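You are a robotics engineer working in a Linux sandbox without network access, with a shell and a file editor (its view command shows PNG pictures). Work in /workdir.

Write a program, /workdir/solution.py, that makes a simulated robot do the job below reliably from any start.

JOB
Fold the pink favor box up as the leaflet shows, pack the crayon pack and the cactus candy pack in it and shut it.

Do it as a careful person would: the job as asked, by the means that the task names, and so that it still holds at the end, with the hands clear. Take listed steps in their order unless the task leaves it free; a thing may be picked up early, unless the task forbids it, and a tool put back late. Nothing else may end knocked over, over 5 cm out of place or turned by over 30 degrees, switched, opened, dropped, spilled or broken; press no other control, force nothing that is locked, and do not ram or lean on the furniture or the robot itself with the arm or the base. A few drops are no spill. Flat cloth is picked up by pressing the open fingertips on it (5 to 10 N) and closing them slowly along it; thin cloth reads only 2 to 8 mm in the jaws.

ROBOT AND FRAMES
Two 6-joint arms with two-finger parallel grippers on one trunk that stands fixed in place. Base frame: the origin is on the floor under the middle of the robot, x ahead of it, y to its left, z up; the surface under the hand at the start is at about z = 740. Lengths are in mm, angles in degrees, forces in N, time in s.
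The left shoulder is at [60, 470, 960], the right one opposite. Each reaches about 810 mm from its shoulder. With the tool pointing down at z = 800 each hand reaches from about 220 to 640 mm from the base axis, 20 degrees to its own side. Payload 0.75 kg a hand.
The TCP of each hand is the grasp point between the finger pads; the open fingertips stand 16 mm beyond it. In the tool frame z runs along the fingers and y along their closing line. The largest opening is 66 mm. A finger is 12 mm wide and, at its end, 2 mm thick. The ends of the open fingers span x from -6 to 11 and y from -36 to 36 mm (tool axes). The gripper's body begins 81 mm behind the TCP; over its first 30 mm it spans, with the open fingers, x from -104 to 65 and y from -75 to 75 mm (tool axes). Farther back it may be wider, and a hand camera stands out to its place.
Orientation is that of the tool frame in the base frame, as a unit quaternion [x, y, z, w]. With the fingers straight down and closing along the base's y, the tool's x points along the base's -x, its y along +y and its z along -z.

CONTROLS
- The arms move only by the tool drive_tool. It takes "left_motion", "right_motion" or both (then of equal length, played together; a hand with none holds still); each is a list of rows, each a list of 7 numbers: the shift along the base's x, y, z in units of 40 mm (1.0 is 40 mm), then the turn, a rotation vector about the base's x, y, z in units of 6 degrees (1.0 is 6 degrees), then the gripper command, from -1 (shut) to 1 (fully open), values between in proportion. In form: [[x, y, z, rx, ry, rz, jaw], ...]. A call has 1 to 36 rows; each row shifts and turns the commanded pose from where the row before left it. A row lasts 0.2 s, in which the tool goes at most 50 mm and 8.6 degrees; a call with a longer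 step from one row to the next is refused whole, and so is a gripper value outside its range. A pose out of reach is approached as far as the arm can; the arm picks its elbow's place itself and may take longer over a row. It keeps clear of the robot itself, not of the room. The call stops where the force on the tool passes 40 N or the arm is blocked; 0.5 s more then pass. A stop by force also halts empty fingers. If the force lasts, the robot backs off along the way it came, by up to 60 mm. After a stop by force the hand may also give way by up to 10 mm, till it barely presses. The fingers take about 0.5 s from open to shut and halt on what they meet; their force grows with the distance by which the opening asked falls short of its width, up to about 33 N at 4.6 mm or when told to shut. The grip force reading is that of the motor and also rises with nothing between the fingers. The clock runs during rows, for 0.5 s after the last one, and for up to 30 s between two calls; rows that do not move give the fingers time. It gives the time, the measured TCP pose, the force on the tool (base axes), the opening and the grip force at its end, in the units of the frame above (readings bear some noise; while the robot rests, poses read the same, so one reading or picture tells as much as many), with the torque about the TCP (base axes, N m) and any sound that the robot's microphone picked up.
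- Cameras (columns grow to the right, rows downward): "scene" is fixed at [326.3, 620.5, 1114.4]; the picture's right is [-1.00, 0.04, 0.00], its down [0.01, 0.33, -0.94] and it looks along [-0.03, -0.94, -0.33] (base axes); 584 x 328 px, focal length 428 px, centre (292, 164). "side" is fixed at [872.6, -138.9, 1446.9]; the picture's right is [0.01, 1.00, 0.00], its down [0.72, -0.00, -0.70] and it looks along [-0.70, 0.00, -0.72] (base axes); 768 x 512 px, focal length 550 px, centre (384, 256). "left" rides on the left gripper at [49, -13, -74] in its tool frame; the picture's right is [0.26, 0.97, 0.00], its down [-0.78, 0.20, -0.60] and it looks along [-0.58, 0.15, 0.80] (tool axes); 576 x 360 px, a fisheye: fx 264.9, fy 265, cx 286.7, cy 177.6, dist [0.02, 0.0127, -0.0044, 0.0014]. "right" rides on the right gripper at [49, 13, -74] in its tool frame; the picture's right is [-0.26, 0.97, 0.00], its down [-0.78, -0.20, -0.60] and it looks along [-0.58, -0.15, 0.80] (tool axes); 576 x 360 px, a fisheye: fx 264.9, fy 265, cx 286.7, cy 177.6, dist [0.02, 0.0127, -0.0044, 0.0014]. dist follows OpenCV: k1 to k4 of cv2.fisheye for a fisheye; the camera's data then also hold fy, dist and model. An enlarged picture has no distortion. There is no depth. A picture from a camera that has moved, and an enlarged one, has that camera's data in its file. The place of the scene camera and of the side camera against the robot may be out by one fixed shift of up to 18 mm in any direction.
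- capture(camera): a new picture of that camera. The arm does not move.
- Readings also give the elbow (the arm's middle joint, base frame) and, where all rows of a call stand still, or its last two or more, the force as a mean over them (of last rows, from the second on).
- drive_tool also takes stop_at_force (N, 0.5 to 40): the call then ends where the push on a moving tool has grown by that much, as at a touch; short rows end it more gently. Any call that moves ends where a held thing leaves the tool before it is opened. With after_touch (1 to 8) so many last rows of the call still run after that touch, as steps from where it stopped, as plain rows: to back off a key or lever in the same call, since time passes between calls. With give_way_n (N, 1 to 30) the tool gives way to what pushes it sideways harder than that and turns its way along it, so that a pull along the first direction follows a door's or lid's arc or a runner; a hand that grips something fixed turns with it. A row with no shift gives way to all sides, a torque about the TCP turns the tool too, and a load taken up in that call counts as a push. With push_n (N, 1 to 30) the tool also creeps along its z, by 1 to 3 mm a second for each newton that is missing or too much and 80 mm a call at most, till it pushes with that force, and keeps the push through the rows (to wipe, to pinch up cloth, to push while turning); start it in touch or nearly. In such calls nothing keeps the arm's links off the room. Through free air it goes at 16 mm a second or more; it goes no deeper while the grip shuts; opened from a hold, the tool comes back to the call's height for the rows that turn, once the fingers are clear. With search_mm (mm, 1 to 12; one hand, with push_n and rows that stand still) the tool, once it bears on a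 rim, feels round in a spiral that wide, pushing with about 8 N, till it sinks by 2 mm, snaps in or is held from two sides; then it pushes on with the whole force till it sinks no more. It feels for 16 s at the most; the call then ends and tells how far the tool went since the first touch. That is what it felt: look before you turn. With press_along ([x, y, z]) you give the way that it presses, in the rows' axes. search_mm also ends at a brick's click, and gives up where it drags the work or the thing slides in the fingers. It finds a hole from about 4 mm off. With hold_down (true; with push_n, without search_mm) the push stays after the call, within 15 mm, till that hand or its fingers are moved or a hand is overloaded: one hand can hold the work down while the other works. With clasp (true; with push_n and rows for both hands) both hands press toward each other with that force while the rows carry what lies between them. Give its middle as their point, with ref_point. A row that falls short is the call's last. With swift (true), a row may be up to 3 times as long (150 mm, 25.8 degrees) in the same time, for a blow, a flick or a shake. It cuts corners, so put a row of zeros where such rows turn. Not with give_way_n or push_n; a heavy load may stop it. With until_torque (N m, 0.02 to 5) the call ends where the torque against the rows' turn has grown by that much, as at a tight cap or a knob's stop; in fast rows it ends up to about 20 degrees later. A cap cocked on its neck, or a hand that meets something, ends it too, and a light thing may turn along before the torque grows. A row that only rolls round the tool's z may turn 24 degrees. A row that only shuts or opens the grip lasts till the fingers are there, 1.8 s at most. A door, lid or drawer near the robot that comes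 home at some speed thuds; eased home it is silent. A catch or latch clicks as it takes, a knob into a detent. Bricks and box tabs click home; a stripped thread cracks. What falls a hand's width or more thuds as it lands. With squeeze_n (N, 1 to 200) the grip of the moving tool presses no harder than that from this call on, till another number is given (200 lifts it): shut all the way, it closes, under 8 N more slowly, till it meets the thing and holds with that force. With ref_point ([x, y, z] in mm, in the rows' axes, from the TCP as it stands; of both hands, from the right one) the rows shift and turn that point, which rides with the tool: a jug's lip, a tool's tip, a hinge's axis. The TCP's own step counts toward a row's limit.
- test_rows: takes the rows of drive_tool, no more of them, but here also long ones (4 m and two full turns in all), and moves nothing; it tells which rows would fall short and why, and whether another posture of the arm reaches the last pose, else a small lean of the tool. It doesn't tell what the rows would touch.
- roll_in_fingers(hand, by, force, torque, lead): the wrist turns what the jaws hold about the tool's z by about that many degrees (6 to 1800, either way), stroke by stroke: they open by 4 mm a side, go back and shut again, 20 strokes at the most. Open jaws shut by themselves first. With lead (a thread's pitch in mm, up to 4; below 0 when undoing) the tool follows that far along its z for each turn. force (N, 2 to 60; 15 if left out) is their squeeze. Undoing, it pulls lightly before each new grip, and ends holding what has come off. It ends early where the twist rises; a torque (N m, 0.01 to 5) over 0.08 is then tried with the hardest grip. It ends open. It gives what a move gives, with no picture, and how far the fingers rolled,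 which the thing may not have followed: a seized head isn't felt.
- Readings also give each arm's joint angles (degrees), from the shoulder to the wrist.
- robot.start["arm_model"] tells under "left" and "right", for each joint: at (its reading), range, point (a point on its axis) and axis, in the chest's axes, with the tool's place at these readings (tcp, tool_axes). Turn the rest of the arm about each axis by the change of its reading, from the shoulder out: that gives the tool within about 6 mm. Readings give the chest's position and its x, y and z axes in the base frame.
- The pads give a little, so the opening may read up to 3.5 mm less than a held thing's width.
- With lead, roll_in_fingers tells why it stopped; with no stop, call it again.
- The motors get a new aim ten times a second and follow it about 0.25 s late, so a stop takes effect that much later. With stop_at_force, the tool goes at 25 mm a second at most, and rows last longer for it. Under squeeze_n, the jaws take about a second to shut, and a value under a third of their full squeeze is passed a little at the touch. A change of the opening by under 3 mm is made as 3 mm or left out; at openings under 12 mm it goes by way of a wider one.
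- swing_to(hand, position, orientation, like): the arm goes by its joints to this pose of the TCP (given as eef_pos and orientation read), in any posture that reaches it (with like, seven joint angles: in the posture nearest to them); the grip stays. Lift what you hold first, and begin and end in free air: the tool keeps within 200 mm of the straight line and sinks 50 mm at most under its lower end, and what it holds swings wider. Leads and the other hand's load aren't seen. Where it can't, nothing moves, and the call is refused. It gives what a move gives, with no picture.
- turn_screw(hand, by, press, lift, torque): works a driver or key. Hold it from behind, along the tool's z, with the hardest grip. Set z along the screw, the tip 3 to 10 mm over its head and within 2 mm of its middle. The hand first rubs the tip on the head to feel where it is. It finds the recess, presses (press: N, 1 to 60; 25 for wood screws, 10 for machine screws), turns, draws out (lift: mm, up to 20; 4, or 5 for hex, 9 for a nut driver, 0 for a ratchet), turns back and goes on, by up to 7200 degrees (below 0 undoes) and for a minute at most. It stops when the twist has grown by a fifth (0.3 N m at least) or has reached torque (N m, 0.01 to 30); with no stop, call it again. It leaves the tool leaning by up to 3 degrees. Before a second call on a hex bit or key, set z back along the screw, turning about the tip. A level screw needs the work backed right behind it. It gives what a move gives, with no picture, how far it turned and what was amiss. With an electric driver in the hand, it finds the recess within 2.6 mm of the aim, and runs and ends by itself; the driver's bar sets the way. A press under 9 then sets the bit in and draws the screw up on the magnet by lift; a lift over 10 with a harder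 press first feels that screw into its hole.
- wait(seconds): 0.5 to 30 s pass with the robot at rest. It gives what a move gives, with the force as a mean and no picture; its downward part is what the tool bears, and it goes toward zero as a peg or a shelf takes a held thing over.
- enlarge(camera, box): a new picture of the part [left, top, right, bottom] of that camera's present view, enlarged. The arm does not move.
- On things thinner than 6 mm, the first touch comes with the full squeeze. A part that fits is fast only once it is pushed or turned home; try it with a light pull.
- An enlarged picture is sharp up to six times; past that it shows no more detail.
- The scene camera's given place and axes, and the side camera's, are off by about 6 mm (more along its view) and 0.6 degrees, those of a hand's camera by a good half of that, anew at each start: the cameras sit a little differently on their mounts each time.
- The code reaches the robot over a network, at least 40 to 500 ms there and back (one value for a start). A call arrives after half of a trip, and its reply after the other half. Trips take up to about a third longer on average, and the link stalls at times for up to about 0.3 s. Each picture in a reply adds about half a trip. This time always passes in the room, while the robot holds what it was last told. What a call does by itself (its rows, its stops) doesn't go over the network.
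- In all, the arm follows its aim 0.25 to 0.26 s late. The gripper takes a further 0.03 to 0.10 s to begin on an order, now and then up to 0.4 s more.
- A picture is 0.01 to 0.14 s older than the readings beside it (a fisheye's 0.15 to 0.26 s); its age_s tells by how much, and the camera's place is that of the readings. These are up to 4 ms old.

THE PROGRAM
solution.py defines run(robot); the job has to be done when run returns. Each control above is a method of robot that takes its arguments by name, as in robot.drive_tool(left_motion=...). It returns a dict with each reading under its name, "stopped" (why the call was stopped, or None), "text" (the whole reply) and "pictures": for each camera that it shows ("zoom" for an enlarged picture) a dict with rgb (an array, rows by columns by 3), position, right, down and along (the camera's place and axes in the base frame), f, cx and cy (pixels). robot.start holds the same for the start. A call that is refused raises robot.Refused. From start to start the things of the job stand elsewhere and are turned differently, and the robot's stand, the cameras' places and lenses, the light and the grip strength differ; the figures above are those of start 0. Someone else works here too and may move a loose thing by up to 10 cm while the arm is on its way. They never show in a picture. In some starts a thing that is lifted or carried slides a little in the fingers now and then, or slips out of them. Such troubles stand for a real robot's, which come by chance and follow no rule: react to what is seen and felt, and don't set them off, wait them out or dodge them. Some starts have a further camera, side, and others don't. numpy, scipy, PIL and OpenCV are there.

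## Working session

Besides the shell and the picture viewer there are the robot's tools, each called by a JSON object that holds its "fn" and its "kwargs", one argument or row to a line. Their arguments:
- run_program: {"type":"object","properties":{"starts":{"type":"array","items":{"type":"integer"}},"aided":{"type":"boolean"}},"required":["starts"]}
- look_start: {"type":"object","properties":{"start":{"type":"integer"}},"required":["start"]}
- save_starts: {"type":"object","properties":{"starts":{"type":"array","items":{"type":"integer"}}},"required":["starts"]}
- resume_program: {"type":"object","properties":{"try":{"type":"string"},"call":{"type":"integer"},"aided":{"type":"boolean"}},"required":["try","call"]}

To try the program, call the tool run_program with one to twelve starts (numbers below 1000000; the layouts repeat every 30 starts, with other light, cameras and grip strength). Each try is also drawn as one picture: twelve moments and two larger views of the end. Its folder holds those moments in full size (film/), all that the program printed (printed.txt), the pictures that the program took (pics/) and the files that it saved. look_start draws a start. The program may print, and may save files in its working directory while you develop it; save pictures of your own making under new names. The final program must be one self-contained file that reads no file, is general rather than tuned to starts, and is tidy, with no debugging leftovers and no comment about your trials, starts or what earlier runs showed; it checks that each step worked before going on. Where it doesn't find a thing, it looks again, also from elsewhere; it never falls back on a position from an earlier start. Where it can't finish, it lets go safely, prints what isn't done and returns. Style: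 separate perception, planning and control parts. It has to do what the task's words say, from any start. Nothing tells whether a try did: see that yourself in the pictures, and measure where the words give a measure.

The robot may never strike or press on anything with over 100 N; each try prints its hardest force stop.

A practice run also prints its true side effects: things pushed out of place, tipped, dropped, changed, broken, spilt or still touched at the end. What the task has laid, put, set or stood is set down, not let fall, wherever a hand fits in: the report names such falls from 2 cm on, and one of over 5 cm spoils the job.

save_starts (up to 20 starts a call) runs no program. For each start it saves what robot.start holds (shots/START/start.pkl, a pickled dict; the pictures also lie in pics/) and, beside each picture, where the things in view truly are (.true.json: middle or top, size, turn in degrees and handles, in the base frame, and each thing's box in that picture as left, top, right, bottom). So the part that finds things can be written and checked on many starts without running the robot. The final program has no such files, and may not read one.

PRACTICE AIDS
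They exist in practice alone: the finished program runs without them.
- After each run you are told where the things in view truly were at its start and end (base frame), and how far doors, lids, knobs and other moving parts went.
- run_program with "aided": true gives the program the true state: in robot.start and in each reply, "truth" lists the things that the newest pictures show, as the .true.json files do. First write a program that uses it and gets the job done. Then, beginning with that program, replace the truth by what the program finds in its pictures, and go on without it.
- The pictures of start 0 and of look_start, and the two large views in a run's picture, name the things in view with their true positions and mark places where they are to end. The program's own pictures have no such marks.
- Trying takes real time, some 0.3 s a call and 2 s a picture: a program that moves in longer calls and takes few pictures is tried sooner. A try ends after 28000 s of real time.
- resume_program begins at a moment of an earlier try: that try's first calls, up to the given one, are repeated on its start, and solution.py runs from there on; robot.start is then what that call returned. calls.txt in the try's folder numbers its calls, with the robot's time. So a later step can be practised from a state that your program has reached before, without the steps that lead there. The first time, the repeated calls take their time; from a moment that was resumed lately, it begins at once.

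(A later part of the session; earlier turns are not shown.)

```bash
cd /workdir; cat src/a_geometry.py
```

```text
"""Fold the pink favor box, pack the crayons and the candy in it and shut it.

Parts: geometry (arms and box), perception (pictures to poses), control (poses to
rows) and planning (the steps of the job). Units: mm, degrees, N, s.
"""
import re
from contextlib import suppress
from itertools import product

import cv2
import numpy as np
from scipy.ndimage import map_coordinates
from scipy.spatial import cKDTree
from scipy.spatial.transform import Rotation

# =============================================================================
# Geometry
# =============================================================================

SIDE = {"left": 1, "right": -1}
OTHER = {"left": "right", "right": "left"}
TABLE = 740.0
UP = np.array([0.0, 0.0, 1.0])

UPPER_ARM = np.array([60.0, 0.0, 300.0])
FOREARM = 300.0
TIP = 16.0  # from the TCP to the fingertips
HAND = 199.7 + TIP  # from the wrist to the fingertips
JOINT_LOW = np.array([-175, -104, 18, -175, -105, -175])
JOINT_HIGH = np.array([175, 70, 178, 175, 126, 175])
OPEN = 66.0


def cos(angle):
    return np.cos(np.radians(angle))


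def sin(angle):
    return np.sin(np.radians(angle))


def unit(vectors):
    return vectors / (np.linalg.norm(vectors, axis=-1, keepdims=True) + 1e-12)


def rot_y(angle):
    c, s = cos(angle), sin(angle)
    return np.array([[c, 0, s], [0, 1, 0], [-s, 0, c]])


def rot_z(angle):
    c, s = cos(angle), sin(angle)
    return np.array([[c, -s, 0], [s, c, 0], [0, 0, 1]])


def rotation(vector):
    return Rotation.from_rotvec(vector, degrees=True).as_matrix()


def rotation_vector(matrix):
    return Rotation.from_matrix(matrix).as_rotvec(degrees=True)


def attitude(hand, out=0, back=0, turn=0, pitch=0):
    """Axes of a hand that points down, with its body leaning out to its side and away from the robot.

    At turn 0 the jaws close across and the camera is on the robot's side, at turn 90 it is outside.
    """
    s = SIDE[hand]
    return rot_y(pitch) @ rotation([-s * out, back, 0]) @ rot_z(-s * turn) @ np.diag([-1.0, 1.0, -1.0])


def shoulder(hand):
    return np.array([60.0, 470.0 * SIDE[hand], 960.0])


def arm_chain(hand, joints):
    """Fingertip position, tool axes, joint axes and joint places at these joint angles."""
    s = -SIDE[hand]
    base = rot_z(s * joints[0])
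    upper = base @ rot_y(joints[1])
    fore = upper @ rot_y(joints[2])
    roll = fore @ rot_z(s * joints[3])
    pitch = roll @ rot_y(joints[4])
    tool = pitch @ rot_z(s * joints[5])
    root = shoulder(hand)
    elbow = root + upper @ UPPER_ARM
    wrist = elbow + fore[:, 2] * FOREARM
    axes = np.array([s * UP, base[:, 1], base[:, 1], s * fore[:, 2], roll[:, 1], s * tool[:, 2]])
    return wrist + tool[:, 2] * HAND, tool, axes, np.array([root, root, elbow, wrist, wrist, wrist])


def arm_joints(hand, tip, tool, like=None):
    """Joint angles for a fingertip pose: nearest to `like`, or else with the wrist bent down."""
    s = -SIDE[hand]
    wrist = tip - tool[:, 2] * HAND - shoulder(hand)
    reach, upper = np.linalg.norm(wrist), np.linalg.norm(UPPER_ARM)
    kink = np.degrees(np.arctan2(UPPER_ARM[0], UPPER_ARM[2]))
    at_shoulder, at_elbow = np.degrees(np.arccos(np.clip([
        (upper ** 2 + reach ** 2 - FOREARM ** 2) / (2 * upper * reach),
        (reach ** 2 - upper ** 2 - FOREARM ** 2) / (2 * upper * FOREARM)], -1, 1)))
    heading = np.degrees(np.arctan2(wrist[1], wrist[0]))
    lift = np.degrees(np.arctan2(np.hypot(*wrist[:2]), wrist[2])) - at_shoulder - kink
    bend = at_elbow + kink
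    m = (rot_z(heading) @ rot_y(lift + bend)).T @ tool
    options = [np.r_[s * heading, lift, bend, np.degrees([
        s * np.arctan2(f * m[1, 2], f * m[0, 2]),
        f * np.arccos(np.clip(m[2, 2], -1, 1)),
        s * np.arctan2(f * m[2, 1], -f * m[2, 0])])] for f in (1, -1)]
    return options[0] if like is None else min(options, key=lambda q: np.abs(q - like).sum())


def gravity_torque(hand, joints):
    """Rough torque (N m) that the arm's weight puts on each joint."""
    _, tool, axes, places = arm_chain(hand, joints)
    torque = np.zeros(6)
    for mass, centre, n in ((0.8, (places[1] + 2 * places[2]) / 3, 2),
                            (0.7, (places[2] + places[3]) / 2, 3),
                            (0.8, places[3] + 85 * tool[:, 2], 5)):
        lever = (centre - places[:n]) / 1000
        torque[:n] += 9.81 * mass * (axes[:n, 1] * lever[:, 0] - axes[:n, 0] * lever[:, 1])
    return torque


# Outermost points of a gripper, in tool axes from the fingertips, and the upper front edge of the robot's base.
HULL = np.array([(x, s * y, z) for s in (1, -1) for x, y, z in (
    (8, 35, 0), (-24, 58, -58), (24, 58, -58), (-35, 75, -100), (29, 75, -100),
    (64, 24, -95), (-104, 26, -106), (-117, 26, -130), (-37, 38, -245))])
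BASE_X, BASE_Z = 150.0, 833.0


def room(hand, tip, tool, stand):
    """Least margin (about mm) of a pose to the arm's limits, the robot's base and the leaflet's stand."""
    joints, hull = arm_joints(hand, tip, tool), tip + HULL @ tool.T
    margins = [594 - np.linalg.norm(tip - HAND * tool[:, 2] - shoulder(hand)),
               3 * np.minimum(joints - JOINT_LOW, JOINT_HIGH - joints).min() - 24,
               3 * joints[4] - 45,
               np.linalg.norm(np.maximum(hull[:, ::2] - (BASE_X, BASE_Z), 0), axis=1).min() - 40]
    for x, y, z in hull:
        margins.append(stand[np.abs(stand[:, 1] - y) < 25, 0].min(initial=np.inf) + 0.3 * (z - TABLE) - x - 12)
    return min(margins)


# The box frame has its origin under the floor's middle, u toward the lid and v to the left.
HALF_CARD = 1.4
FLOOR_U, FLOOR_V, WALL = 56.5, 88.3, 55.0


def cut_blank():
    """Panel name -> parent, hinge place and heading in the parent, outline (along, across)."""
    def mirrored(half):
        return half + [(a, -b) for a, b in half[::-1]]

    ear = [(0, 2.5), (48.2, 2.5), (52, 6.5), (52, 36.1), (27, 50.3), (0, 51.9)]
    wing = [(0, 1.4), (8.1, 3), (15.2, 6.6), (23.6, 13.7), (30.8, 21.9), (38.2, 33.2),
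            (46, 46.7), (46, 85.1), (0, 102)]
    inner = [(0, 53.3), (52.4, 50.7), (52.4, 41), (55.4, 38.5), (55.4, 20.8), (52.4, 17.8)]
    front = [(0, 85), (54.2, 85), (54.2, 10.5), (49, 9.1), (45.2, 5.3), (43.8, 0.1)]
    tuck = [(0, 72.2), (26, 72.2), (33.2, 71), (40.8, 65.8), (45.4, 58.7), (46.9, 51)]
    panels = {
        "floor": (None, (0, 0), 0, mirrored([(-FLOOR_U, FLOOR_V), (FLOOR_U, FLOOR_V)])),
        "front": ("floor", (-FLOOR_U, 0), 180, mirrored(front)),
        "back": ("floor", (FLOOR_U, 0), 0, mirrored([(0, 85), (55.1, 85)])),
        "lid": ("back", (55.1, 0), 0, mirrored([(0, 77.3), (109.4, 77.3)])),
        "tuck": ("lid", (109.4, 0), 0, mirrored(tuck))}
    for side, s in SIDE.items():
        panels.update({
            f"{side} front ear": ("front", (0, -85 * s), -90 * s, [(a, s * b) for a, b in ear]),
            f"{side} back ear": ("back", (0, 85 * s), 90 * s, [(a, -s * b) for a, b in ear]),
            f"{side} outer": ("floor", (0, FLOOR_V * s), 90 * s, mirrored([(0, 57.6), (WALL, 57.6)])),
            f"{side} top": (f"{side} outer", (WALL, 0), 0, mirrored([(0, 53.6), (6.8, 53.3)])),
            f"{side} inner": (f"{side} top", (6.8, 0), 0, mirrored(inner)),
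            f"{side} wing": ("lid", (0, 76.6 * s), 90 * s, [(a, -s * b) for a, b in wing])})
    return panels


PANELS = cut_blank()
HINGES = list(PANELS)[1:]


def panel_frames(angles, origin=np.zeros(3), axes=np.eye(3)):
    """Origin and axes (along, across, inward normal) of each panel at these fold angles."""
    frames = {"floor": (origin + HALF_CARD * axes[:, 2], axes)}
    for name in HINGES:
        parent, place, heading, _ = PANELS[name]
        point, turn = frames[parent]
        frames[name] = (point + turn[:, :2] @ place, turn @ rot_z(heading) @ rot_y(-angles.get(name, 0)))
    return frames


def outer_face(name, along, across, angles, gap=0.0):
    """Point (box frame) that lies `gap` off the outer face of a panel."""
    point, axes = panel_frames(angles)[name]
    return point + axes @ [along, across, -HALF_CARD - gap]


# Pack name -> the hand on its side, length, width, height.
PACKS = {"crayon pack": ("left", 92.0, 46.0, 18.0), "candy pack": ("right", 80.0, 50.0, 20.0)}
```

```bash
cd /workdir; cat src/c_control.py
```

```text
# =============================================================================
# Control
# =============================================================================

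class Setback(Exception):
    """A step did not go as planned."""


class Key:
    """A waypoint for the middle of a hand's fingertips. What is left out stays as it is.

    `force` is a push to be kept up, `rows` a fixed duration; with `swing` the
    wrist turns by its joints and not by the shortest way.
    """

    def __init__(self, hand, position=None, axes=None, opening=None, speed=150, force=None, rows=None, swing=False):
        self.hand, self.position, self.axes, self.opening, self.force = hand, position, axes, opening, force
        self.speed, self.rows, self.swing = speed, rows, swing


class Arm:
    """Turns true fingertip poses into rows, making up for the joints' errors, friction and softness."""

    STIFFNESS = np.array([120, 330, 300, 30, 55, 20.0])  # N m per radian
    WORTH_TRIMMING = np.array([0.07, 0.07, 0.1, 0.4, 0.25, 0.6])

    def __init__(self, hand, reply, tracker):
        self.hand, self.tracker = hand, tracker
        self.opening, self.pressing = OPEN, False
        self.heading = np.zeros(6)
        # How far the command leads the reading: friction and sag of each joint, and an offset of the pose.
        self.lag = np.r_[0.15, 0.9, 0.5, 0.15, 0.2, 0.15, 0, -0.07, 0, 0, 0, 0, np.zeros(6)]
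        self.lag_covariance = np.diag(np.r_[0.1, 0.25, 0.2, 0.1, 0.1, 0.1, 0, 0.04, 0.06, 0.3, 0.3, 0, [0] * 6] ** 2)
        self.read(reply)
        self.restart()

    def read(self, reply):
        tool = Rotation.from_quat(reply[self.hand + "_orientation"]).as_matrix()
        self.joints = arm_joints(self.hand, reply[self.hand + "_eef_pos"] + TIP * tool[:, 2], tool,
                                 np.delete(reply[self.hand + "_joint angles"], 2))
        self.width = reply[self.hand + "_grip_width"]
        self.load = np.linalg.norm(reply[self.hand + "_contact_force"])

    def restart(self):
        """Take the measured pose as the commanded one, as the robot does after a stop."""
        self.sent = self._tcp(self.joints)
        self.stay()
        self.lag[12:], self.lag_covariance[12:], self.lag_covariance[:, 12:] = 0, 0, 0
        self.lag_covariance[12:, 12:] = np.diag([12, 12, 25, 0.4, 0.4, 0.4])

    def stay(self):
        """Drop the rows that were not sent and aim at where the hand is."""
        self.command, self.target = self.sent, self.joints
        self.force, self.residue = np.zeros(3), np.zeros(6)

    def confirm(self, rows):
        for row in np.array(rows):
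            self.sent = self._advance(self.sent, row)

    @staticmethod
    def _advance(pose, row):
        return pose[0] + 40 * row[:3], rotation(6 * row[3:6]) @ pose[1]

    def _tcp(self, joints):
        tip, tool = arm_chain(self.hand, joints)[:2]
        return tip - TIP * tool[:, 2], tool

    def _error(self, joints):
        return self.tracker.joint_error(self.hand, joints, self.heading)

    def aim(self):
        return arm_chain(self.hand, self.target + self._error(self.target))[:2]

    def pose(self):
        return arm_chain(self.hand, self.joints + self._error(self.joints))[:2]

    def miss(self):
        return self.pose()[0] - self.aim()[0]

    def _swing(self, start, tool, end, end_tool):
        """Tool axes along a straight way on which the wrist's joints turn evenly."""
        first, last = arm_joints(self.hand, start, tool), arm_joints(self.hand, end, end_tool)
        count = int(np.abs(last - first).max() / 15) + 1
        for share in np.arange(1, count + 1) / count:
            joints = first + (last - first) * share
            for _ in range(4):
                tip, _, axes, places = arm_chain(self.hand, joints)
                slope = np.cross(axes[:3], tip - places[:3])
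                miss = start + (end - start) * share - tip
                joints[:3] += np.degrees(np.linalg.solve(slope @ slope.T + 400 * np.eye(3), slope @ miss))
            yield share, arm_chain(self.hand, joints)[1]

    def path(self, keys):
        """One pose for each row of a smooth way through the keys."""
        position, tool = self.aim()
        times, values, tools = [0.0], [np.r_[position, self.opening, self.force]], [tool]
        for key in keys:
            start, end = values[-1], values[-1].copy()
            for part, value in ((slice(0, 3), key.position), (3, key.opening), (slice(4, 7), key.force)):
                if value is not None:
                    end[part] = value
            end_tool = tools[-1] if key.axes is None else key.axes
            for share, tool in list(self._swing(start[:3], tools[-1], end[:3], end_tool)) if key.swing else [(1, end_tool)]:
                step = start + (end - start) * share - values[-1]
                times.append(times[-1] + (key.rows or max(
                    0.02, np.linalg.norm(step[:3]) / (0.2 * key.speed), abs(step[3]) / 20,
                    np.linalg.norm(step[4:]) / 14, np.linalg.norm(rotation_vector(tool @ tools[-1].T)) / 7)))
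                values.append(values[-1] + step)
                tools.append(tool)
        pace = np.ones(int(np.ceil(times[-1] + 2.6)))
        pace[0], pace[-3:] = 0.5, (0.55, 0.27, 0.08)
        poses = []
        for time in np.cumsum(pace) / pace.sum() * times[-1]:
            i = min(np.searchsorted(times, time), len(times) - 1) - 1
            share = (time - times[i]) / (times[i + 1] - times[i])
            poses.append((values[i] + (values[i + 1] - values[i]) * share,
                          rotation(rotation_vector(tools[i + 1] @ tools[i].T) * share) @ tools[i]))
        return poses

    def row(self, values, tool):
        """The row that leads to the next pose of a path."""
        joints = arm_joints(self.hand, values[:3], tool, self.target)
        nearly = joints - self._error(self.target)
        step = joints - self._error(nearly) - self.target
        self.heading = np.clip(self.heading + step / 0.15, -1, 1)
        self.residue *= np.exp(-np.abs(step).max() / 12)
        self.target, self.opening, self.force = joints - self._error(nearly), values[3], values[4:]
        self.pressing = self.force.any()
        tip, _, axes, places = arm_chain(self.hand, joints)
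        flex = np.degrees(np.cross(axes, tip - places) @ self.force / 1000 / self.STIFFNESS)
        lead = self.lag[:6] * self.heading + self.lag[6:12] * gravity_torque(self.hand, joints) + self.residue
        position, tool = self._tcp(np.clip(self.target + lead + flex, JOINT_LOW + 2, JOINT_HIGH - 2))
        shift = np.round((position + self.lag[12:15] - self.command[0]) / 40, 2)
        turn = np.round(rotation_vector(rotation(self.lag[15:]) @ tool @ self.command[1].T) / 6, 2)
        row = np.r_[shift, turn, np.clip(2 * self.opening / OPEN - 1, -1, 1)]
        self.command = self._advance(self.command, row)
        return row

    def learn(self):
        """Update the lag from where the arm has come to rest in free air."""
        position, tool = self._tcp(self.joints)
        axes, places = arm_chain(self.hand, self.joints)[2:]
        slope = np.r_[np.radians(np.cross(axes, position - places)).T, axes.T]
        lead = np.r_[self.command[0] - position, rotation_vector(self.command[1] @ tool.T)]
        design = np.c_[slope * self.heading, slope * gravity_torque(self.hand, self.joints), np.eye(6)]
        noise = slope @ np.diag(np.square([0.15, 0.4, 0.3, 0.6, 0.6, 0.6])) @ slope.T + 0.05 * np.eye(6)
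        cross = self.lag_covariance @ design.T
        gain = cross @ np.linalg.inv(design @ cross + noise)
        self.lag += gain @ (lead - design @ self.lag)
        self.lag_covariance -= gain @ cross.T
        self.residue = np.linalg.solve(slope.T @ slope + 0.01 * np.eye(6), slope.T @ (lead - design @ self.lag))

    def trim(self):
        """Turn round the joints that have gone too far."""
        miss = self.target - self.joints
        back = (np.abs(miss) > self.WORTH_TRIMMING) & (np.sign(miss) != self.heading)
        self.heading[back], self.residue[back] = np.sign(miss[back]), 0


class Driver:
    """Moves both arms and takes pictures."""

    ROWS_PER_CALL = 36
    HARMLESS = r"held thing|body; short by 1?\d\.\d mm"  # card has slid in the jaws, or a hand has grazed the base's margin

    def __init__(self, robot, tracker):
        self.robot = robot
        self.arms = {hand: Arm(hand, robot.start, tracker) for hand in SIDE}
        self.scene = Picture("scene", robot.start["pictures"]["scene"])
        self.heard = ""

    def _rows(self, paths):
        """Rows along the paths, and for each row the number of its pose."""
        rows, numbers = {hand: [] for hand in paths}, []
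        for i in range(max(map(len, paths.values()))):
            step = {hand: self.arms[hand].row(*path[min(i, len(path) - 1)]) for hand, path in paths.items()}
            parts = 1 + int(max(max(np.linalg.norm(r[:3]) / 1.2, np.linalg.norm(r[3:6]) / 1.39) for r in step.values()))
            numbers += [i] * parts
            for hand, row in step.items():
                for part in np.diff(np.round(np.linspace(np.zeros(6), row[:6], parts + 1), 2), axis=0):
                    rows[hand].append(np.round(np.r_[part, row[6]], 2).tolist())
        return rows, numbers

    def _send(self, rows, options):
        """Play one call's rows; returns how many were played, and why not all of them."""
        try:
            reply = self.robot.drive_tool(**{hand + "_motion": rows[hand] for hand in rows}, **options)
        except self.robot.Refused as refusal:
            return 0, f"a move was refused: {refusal}"
        self.heard += str(reply.get("heard") or "")
        short = {hand: f"{name} in {reply[name]}" for hand in SIDE for name in reply if f"{hand} hand out of reach" in name}
        reason = reply["stopped"] or "; ".join(short.values())
        last = re.search(r"row (\d+)", reason)
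        played = int(last.group(1)) if last else self.ROWS_PER_CALL
        for hand, arm in self.arms.items():
            arm.read(reply)
            arm.confirm(rows.get(hand, [])[:played])
            if reply["stopped"] or hand in short:
                arm.restart()
        return played, reason

    def _play(self, paths, options, stops=3):
        """Follow the paths, and go on after a few harmless stops."""
        rows, numbers = self._rows(paths)
        holds = {hand: arm.path([Key(hand)]) for hand, arm in self.arms.items() if hand not in paths}
        for first in range(0, len(numbers), self.ROWS_PER_CALL):
            played, reason = self._send({hand: rows[hand][first:][:self.ROWS_PER_CALL] for hand in rows}, options)
            if stops and re.search(self.HARMLESS, reason):
                done = numbers[min(first + played, len(numbers)) - 1]
                rest = {hand: path[done + 1:] + 3 * path[-1:] for hand, path in paths.items()}
                return self._play({**holds, **rest}, options, stops - 1)
            if reason:
                for hand in paths:
                    self.arms[hand].stay()
                raise Setback(reason)

    def move(self, *keys, free=False, exact=False, **options):
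        """Move the hands through their keys. With `free` they end in free air; `exact` then trims the miss."""
        hands = [hand for hand in SIDE if any(key.hand == hand for key in keys)]
        self._play({hand: self.arms[hand].path([key for key in keys if key.hand == hand]) for hand in hands}, options)
        for hand in hands if free or exact else []:
            self.arms[hand].learn()
        off = [hand for hand in hands if exact and np.linalg.norm(self.arms[hand].miss()) > 2]
        if off:
            for hand in off:
                self.arms[hand].trim()
            self.move(*map(Key, off))

    def press(self, hands, force, height=2 * HALF_CARD):
        """Lower the fingertips onto a level surface and keep pressing on it."""
        arms, keys = [self.arms[hand] for hand in hands], []
        for arm in arms:
            position, tool = arm.aim()
            position[2] = TABLE + height + abs(tool[2, 1]) * arm.opening / 2 + 5 * abs(tool[2, 0])
            keys += [Key(arm.hand, position, speed=50), Key(arm.hand, rows=1), Key(arm.hand, force=-force * UP)]
        self.move(*keys)
        keys = [Key(arm.hand, arm.aim()[0] + arm.miss() * UP, speed=50) for arm in arms if arm.miss()[2] < -3]
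        if keys:
            self.move(*keys)

    def picture(self, hand, data=None):
        arm = self.arms[hand]
        return Picture(hand, data or self.robot.capture(camera=hand)["pictures"][hand],
                       (arm.joints.copy(), arm.heading.copy()))

    def scene_picture(self, point, radius):
        """The scene camera's view of what lies within `radius` of a point."""
        ray = (point - self.scene.position) @ self.scene.axes
        middle, half = self.scene.pixels(ray[None])[0], radius * self.scene.focal * (1, 0.7) / ray[2]
        size = np.array(self.scene.table.shape[::-1])
        box = np.r_[np.clip(middle - half, 0, size - 40), np.clip(middle + half, 40, size)]
        return Picture("scene", self.robot.enlarge(camera="scene", box=box.astype(int).tolist())["pictures"]["zoom"])
```

```bash
cd /workdir; sed -n 1,370p src/d_planning.py
```

```text
# =============================================================================
# Planning
# =============================================================================

BACKWARD, OUTWARD, INWARD = (1, 0, 0), (0, 1, 0), (0, -1, 0)


class Hand:
    """Makes one hand's waypoints. Places are (toward the lid, outward, up) in the box's frame."""

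    def __init__(self, arm, tracker):
        self.arm, self.tracker = arm, tracker
        self.name, self.side = arm.hand, SIDE[arm.hand]

    def vector(self, shift):
        return rot_z(self.tracker.place()[2]) @ (np.array(shift) * (1, self.side, 1))

    def point(self, place):
        return np.r_[self.tracker.place()[:2], TABLE] + self.vector(place)

    def to(self, *pose, **more):
        return Key(self.name, *pose, **more)

    def at(self, place, lean=None, opening=None, speed=150, **more):
        axes = lean and rot_z(self.tracker.place()[2]) @ attitude(self.name, *lean)
        return self.to(self.point(place), axes, opening, speed, **more)

    def by(self, shift, speed=150, **more):
        return self.to(self.arm.aim()[0] + self.vector(shift), speed=speed, **more)

    def aside(self, lean=(20, 0, 90)):
        x, y, _ = self.tracker.place()
        return self.to((np.clip(x - 10, 330, 390), y + 190 * self.side, TABLE + 115), attitude(self.name, *lean), OPEN, swing=True)

    def jaws(self, opening):
        return self.to(opening=opening)

    def push(self, force, **more):
        return self.to(force=-force * UP, **more)

    def pause(self, seconds):
        return self.to(rows=seconds / 0.2)

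    def lift_off(self, height):
        """Ease off a push, rise straight up and open."""
        position = self.arm.pose()[0]
        return [self.to(position, force=0), self.to(position + 20 * UP, rows=1.5), self.to(position + height * UP, opening=OPEN)]

    def finger(self, place, lean, opening, other, speed=50, **more):
        """One fingertip at a place, with the second one toward `other`."""
        key = self.at(place, lean, opening, speed, **more)
        key.position += key.axes[:, 1] * np.sign(key.axes[:, 1] @ self.vector(other)) * opening / 2
        return key

    def astride(self, angle, radius, out, back, up=0.52, speed=50, opening=OPEN, hinge=FLOOR_U, roll=None):
        """Jaws round the side edge of a panel that stands at `angle`, with the lower finger behind it."""
        roll = roll or min(angle, 105)
        body = self.vector((back, np.sqrt(1 - back ** 2 - up ** 2), up))
        normal = self.vector((-sin(roll), 0, cos(roll)))
        jaws = unit(normal - body * (normal @ body))
        place = self.point((hinge + radius * cos(angle), out, HALF_CARD + radius * sin(angle)))
        axes = np.c_[self.side * np.cross(jaws, body), -self.side * jaws, -body]
        return self.to(place + jaws * opening / 2 - HALF_CARD * normal, axes, opening, speed)

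    def turned(self, key, place, angle):
        """A key carried along with a panel that folds toward the front about a crease at `place`."""
        hinge, turn = self.point(place), rotation(-self.side * angle * self.vector(OUTWARD))
        key.position, key.axes = hinge + turn @ (key.position - hinge), turn @ key.axes
        return key

    def with_lid(self, key, angle):
        """A key for the upright lid, carried along as the lid is lowered by `angle`."""
        return self.turned(key, (FLOOR_U, 0, HALF_CARD + WALL), angle)


class Job:
    """The steps of the job. Each one checks its result, raises Setback if it is amiss, and can be done again."""

    PARKING = np.array([500.0, 385.0])
    WORKPLACE = np.array([372.0, 0.0, 0.0])
    HOLDING = (20, 0, -90)

    def __init__(self, robot):
        self.tracker = Tracker()
        self.driver = Driver(robot, self.tracker)
        self.hands = {name: Hand(arm, self.tracker) for name, arm in self.driver.arms.items()}
        self.left, self.right = self.both = self.hands["left"], self.hands["right"]
        self.stand = np.zeros((0, 2))
        self.packs = {}

    def steps(self):
        left, right = self.both
        return [("find the blank and the packs", self.survey),
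                ("make room round the blank", self.make_room),
                ("lay the blank straight", self.straighten),
                ("lift the lid's edge", self.pry_wing),
                ("crease the front and the back wall", self.crease_walls),
                ("fold the front wall up", self.fold_front),
                ("fold the left ears in", self.fold_ears, left, right),
                ("fold the right ears in", self.fold_ears, right, left),
                ("roll the left wall in and lock it", self.lock_side, left, self.close_left_side),
                ("roll the right wall in and lock it", self.lock_side, right, self.close_right_side),
                ("pack the crayons", self.pack, "crayon pack"),
                ("pack the candy", self.pack, "candy pack"),
                ("fold the lid's wings in", self.fold_wings),
                ("shut the lid", self.shut_lid)]

    # ---- shared moves

    def move(self, *keys, **options):
        self.driver.move(*keys, **options)

    def fold(self, name):
        return self.tracker.fold(name)

    def look(self, folds=None, slide=4.0):
        """Bring what is known up to date; `folds` are the angles that should have changed."""
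        self.tracker.expect(folds or {})
        pictures = [self.driver.picture(hand) for hand in SIDE]
        pictures.append(self.driver.scene_picture(self.left.point((40, 0, 50)), 300))
        if self.tracker.update(pictures, slide)[1] < GOOD_FIT:
            raise Setback("the box does not look as it should")
        return pictures

    def approach(self, plan, folds=None):
        """Go through the planned keys, look from there, and follow the box if it isn't where it was."""
        self.move(*plan(), free=True)
        for _ in range(3):
            self.look(folds)
            keys, folds = {key.hand: key for key in plan()}.values(), None
            off = max(np.linalg.norm(key.position - self.hands[key.hand].arm.aim()[0]) for key in keys)
            if off > 30:
                raise Setback("the box has been moved")
            self.move(*keys, exact=True)
            if off < 8:
                return

    def room(self, keys):
        return min(room(key.hand, key.position, key.axes, self.stand) for key in keys)

    def easiest(self, options):
        """The first list of keys that leaves the arm room, or else the one with the most room."""
        return max(options, key=lambda keys: min(self.room(keys), 0))

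    def withdraw(self, hand):
        """Put down a pack, let go, draw the fingers out along their length and go aside."""
        if hand.arm.width - hand.arm.opening > 35:
            self.move(hand.to(np.r_[hand.arm.aim()[0][:2], TABLE + 80]), hand.at((-25, 50, 80)), hand.at((-25, 240, 80)),
                      hand.at((-25, 240, 6), speed=80))
        position, axes = hand.arm.aim()
        back = position - 70 * axes[:, 2]
        high = np.r_[back[:2], max(back[2], TABLE + 130)]
        self.move(hand.push(0), hand.jaws(np.clip(hand.arm.width + 12, 38, OPEN)), hand.pause(0.4), hand.to(back, speed=70),
                  hand.to(high), hand.to(hand.aside().position + 15 * UP), hand.aside(), free=True, squeeze_n=200)

    def back_off(self):
        """Withdraw both hands; one that holds the box goes last."""
        for hand in sorted(self.both, key=lambda hand: hand.arm.width - hand.arm.opening > 1.2 or hand.arm.pressing):
            self.withdraw(hand)

    def recover(self):
        """After a setback, get clear and find out how the box is now."""
        self.back_off()
        self.look({name: angle for name, angle in self.tracker.folds().items()
                   if angle > 4 or not name.endswith(("top", "inner"))}, slide=20)

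    def astray(self):
        return (np.abs(self.tracker.place() - self.WORKPLACE - (8, 0, 0)) > (28, 40, 18)).any()

    def bring_back(self, hand):
        """Carry a box that has strayed to the workplace, with the hand that grips it."""
        if self.astray():
            position, axes = hand.arm.aim()
            turn = rot_z(self.WORKPLACE[2] - self.tracker.place()[2])
            self.move(hand.to(np.r_[self.WORKPLACE[:2], TABLE] + turn @ (position - hand.point((0, 0, 0))), turn @ axes, speed=50))
            self.tracker.expect_place(*self.WORKPLACE)
            self.look()

    # ---- finding things

    def survey(self):
        pictures = [self.driver.picture(hand) for hand in SIDE]
        unsighted = {p.camera for p in pictures if not self.tracker.sight_fingers(p)}
        self.tracker.find_blank(pictures + [self.driver.scene])
        self.tracker.update(pictures + [self.driver.scene], 1)
        x, y, _ = self.tracker.place()
        for out, height, lean in ((170, 240, (0, 0, 0)), (115, 110, (15, 0, -90)), (170, 90, (50, 0, 0)),
                                  (130, 90, (30, 0, 90)), (140, 120, (0, 0, 180, -8))):
            self.move(*[hand.to((np.clip(x, 330, 360), y / 2 + hand.side * out, TABLE + height),
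                                attitude(hand.name, *lean), OPEN, swing=True) for hand in self.both], free=True)
            views = self.look(slide=0.3)
            unsighted = {p.camera for p in views if p.camera in unsighted and not self.tracker.sight_fingers(p)}
            pictures += views
        self.stand = np.vstack([find_stand(self.tracker, picture) for picture in pictures[:4]])
        for name in PACKS:
            self.spot(name, pictures, 30)

    def spot(self, name, pictures, tolerance):
        """Note where a pack is, if one of the pictures shows it whole."""
        seen = [pack for pack in (find_pack(self.tracker, p, name) for p in pictures) if pack and pack[2] < tolerance]
        if seen:
            self.packs[name] = min(seen, key=lambda pack: pack[2])[:2]
        return bool(seen)

    def search(self, name):
        """Look for a pack from several places above its side of the table."""
        hand = self.hands[PACKS[name][0]]
        for x, out, turn in ((400, 330, 180), (340, 330, 0), (420, 120, 0), (380, 120, 180), (350, 480, 90), (520, 380, 90)):
            self.move(hand.to((x, hand.side * out, TABLE + 240), attitude(hand.name, 0, 0, turn), OPEN, swing=True), free=True)
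            if self.spot(name, [self.driver.picture(hand.name)], 30):
                return
        raise Setback(f"the {name} is not to be seen")

    # ---- packs

    def pick(self, name, goal, goal_headings, pitches):
        """Grip a pack so that it can be set down at `goal`, and return the key for that."""
        hand = self.hands[PACKS[name][0]]

        def wrist_travel(keys):
            return np.abs(np.diff([hand.arm.joints[5]] + [arm_joints(k.hand, k.position, k.axes)[5] for k in keys])).sum()

        def plan(middle, heading):
            options = []
            for pitch in pitches:
                lean = attitude(hand.name, 0, 0, 180, pitch)
                options += sorted(([hand.to(np.r_[middle, TABLE + 7], rot_z(heading + flip) @ lean, speed=80),
                                    hand.to(np.r_[goal, TABLE + 7], rot_z(turned) @ lean)]
                                   for flip in (0, 180) for turned in goal_headings), key=wrist_travel)
            return self.easiest(options)

        near = False
        for _ in range(12):
            if name not in self.packs:
                self.search(name)
            expected = self.packs.pop(name)
            grip = plan(*expected)[0]
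            if self.room([grip]) < -6:
                self.draw_out(name, expected[0])
                near = False
                continue
            above = grip.position + grip.axes @ ((4, 0, -30) if near else (20, 0, -100))
            self.move(hand.to(above, grip.axes, OPEN, swing=True), free=True, exact=near)
            seen = self.spot(name, [self.driver.picture(hand.name)], 16)
            off = np.linalg.norm(self.packs[name][0] - expected[0]) if seen else np.inf
            if near and off < 6:
                grip, goal = plan(*self.packs[name])
                self.move(grip, hand.jaws(0), hand.pause(0.8), squeeze_n=8)
                self.check_grip(name)
                return goal
            if near and not seen:
                self.packs[name] = expected
            near = off < 30
        raise Setback(f"the {name} could not be made out")

    def draw_out(self, name, middle):
        """Press on a pack that lies where it can't be gripped, and draw it toward the open table."""
        hand = self.hands[PACKS[name][0]]
        top = np.r_[middle, TABLE + PACKS[name][3]]
        way = 70 * unit(np.r_[(420, 370 * hand.side) - middle, 0])
        axes = self.easiest([[hand.to(top - 15 * UP, attitude(hand.name, 0, back, turn))]
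                             for back in (0, 15, -15, 30, -30) for turn in (0, 90, 180)])[0].axes
        self.move(hand.to(top + 60 * UP, axes, 0, swing=True), hand.to(top + 12 * UP), exact=True)
        self.driver.press([hand.name], 7, PACKS[name][3])
        self.move(hand.to(hand.arm.aim()[0] + way, speed=50))
        self.move(*hand.lift_off(70), free=True)

    def check_grip(self, name):
        hand, _, width, _ = PACKS[name]
        if not -6 < self.hands[hand].arm.width - width < 3:
            raise Setback(f"the {name} is not in the fingers")

    def make_room(self):
        for name, (side, length, width, _) in PACKS.items():
            hand = self.hands[side]
            if name not in self.packs:
                self.search(name)
            middle, heading = self.packs[name]
            if hand.side * middle[1] - (length * abs(sin(heading)) + width * abs(cos(heading))) / 2 > 325:
                continue
            place = self.PARKING * (1, hand.side)
            goal = self.pick(name, place, (30 * hand.side, 210 * hand.side), (0, 15, -15, 30, -30))
            self.move(hand.by((0, 0, 15), 60), hand.to(goal.position + 15 * UP, goal.axes, swing=True), free=True)
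            self.check_grip(name)
            self.move(hand.to(goal.position - UP, speed=40), hand.pause(0.2), hand.jaws(OPEN), hand.pause(0.2),
                      hand.to(goal.position + 70 * UP), hand.aside(), squeeze_n=200)
            self.packs[name] = place, 30 * hand.side

    # ---- the flat blank

    def straighten(self):
        foot = np.sort(np.r_[self.stand[np.abs(self.stand[:, 1]) < 90, 0], [700] * 11])[10]
        self.slide(np.array([np.clip(foot - 276, 285, 316), 5, 0]))

    def slide(self, goal, slack=1.0):
        """Press on both side walls and draw the blank to a place (x, y, yaw)."""
        def way(hand):
            start, options = self.tracker.place(), []
            rows = max(np.abs((goal - start) / (60, 60, 30)).max(), 0.5)
            for u, out, back in product((0, 35, 82), (6, 14, 22, 30), (0, 10, 20)):
                options.append([hand.to((x, y, TABLE) + rot_z(yaw) @ (u, 115 * hand.side, 0),
                                        attitude(hand.name, out, back, -hand.side * yaw), rows=rows)
                                for x, y, yaw in np.linspace(start, goal, 7)])
            return self.easiest(options)

        def above(height, opening, **more):
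            return [hand.to(key.position + height * UP, key.axes, opening, **more)
                    for hand in self.both for key in way(hand)[:1]]

        for attempt in range(6):
            if np.abs((goal - self.tracker.place()) / (7, 15, 4)).max() < slack + attempt / 10:
                return
            if attempt == 0:
                self.approach(lambda: above(60, OPEN, swing=True))
            self.move(*above(20, 0), *above(12, 0), free=True)
            self.driver.press(SIDE, 12)
            keys = way(self.left) + way(self.right)
            for key in keys:
                key.position[2] = self.hands[key.hand].arm.aim()[0][2]
            strain = np.array([hand.arm.miss() for hand in self.both])
            self.move(*keys)
            lags = np.clip(strain - [hand.arm.miss() for hand in self.both], -12, 12)
            self.move(*[hand.to(hand.arm.aim()[0] + (lag[0], lags[:, 1].mean(), 0), speed=50)
                        for hand, lag in zip(self.both, lags)])
            self.move(*[key for hand in self.both for key in hand.lift_off(58)], free=True)
            self.tracker.expect_place(*goal)
            self.look()
        raise Setback("the blank does not follow the fingers")

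    def pry_wing(self):
        """Draw the right wing's edge against a fingertip that stands on the table, and raise it with that finger."""
        left, right = self.both
        u, edge, span = 178, 122.6, 46
        if self.fold("right wing") > 7:
            return
        self.approach(lambda: [right.finger((u, edge + 6, 45), (10,), OPEN, INWARD, 150, swing=True),
                               left.at((u, 60, 45), (35, 0, 90), OPEN, swing=True)])
        self.move(right.finger((u, edge + 6, 10), (10,), OPEN, INWARD, 120), left.at((u, 60, 12)), exact=True)
        self.driver.press(["right"], 10, 0)
        self.driver.press(["left"], 14)
        sunk = right.arm.miss()[2]
        self.move(left.by((0, -18, 0), 30), right.pause(0.6), right.by((0, -6, sunk), rows=1, force=0))
        self.move(*[right.by((0, -6 - span * (1 - cos(a)), sunk + 1.3 * span * sin(a)), 25) for a in range(0, 46, 5)])
        self.move(right.by((0, 35, 5), 60), right.by((-10, 55, 40)),
                  left.pause(0.2), left.push(0), left.by((0, 0, 50)), free=True)
        self.look({"right wing": 14})
        if self.fold("right wing") < 7:
            raise Setback("the wing lies flat")

    def crease_walls(self):
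        """Lift the lid twice: with the front wall held down, then with the floor held down."""
        left, right = self.both
        holding = (0, 0, 180, 15)
        self.move(left.at((-40, 20, 70), (10, 0, 135), OPEN, swing=True),
                  right.finger((172, 160, 60), (56,), OPEN, INWARD, 150, swing=True), free=True)
        self.approach(lambda: [left.at((-69, -30, 40), holding), right.finger((172, 140, 25), (56,), OPEN, INWARD, 100)])
        self.move(left.at((-69, -30, 12)), right.finger((172, 132, 5), (56,), OPEN, INWARD, 60), exact=True)
        self.driver.press(["left"], 19)
        self.move(*[right.finger(place, (56,), OPEN, INWARD, 40) for place in ((172, 90, 5), (170, 62, 10))])
        self.move(*[right.astride(angle, 222, 60, back, speed=90, hinge=-FLOOR_U)
                    for angle, back in ((10, 0.1), (25, 0.2), (40, 0.3), (55, 0.35))], right.pause(1))
        self.move(*[right.astride(angle, 222, 60, back, speed=110, hinge=-FLOOR_U)
                    for angle, back in ((40, 0.3), (25, 0.2), (10, 0.15))])
        u = max(-32, 272 - self.tracker.place()[0])
        self.move(left.push(0), left.by((0, 0, 45)), left.at((u, 10, 55), (20, 0, 110), 40),
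                  left.at((u, 10, 15), (25, 0, 90)), free=True)
        self.driver.press(["left"], 20)
        self.move(*[right.astride(*pose, speed=70) for pose in
```

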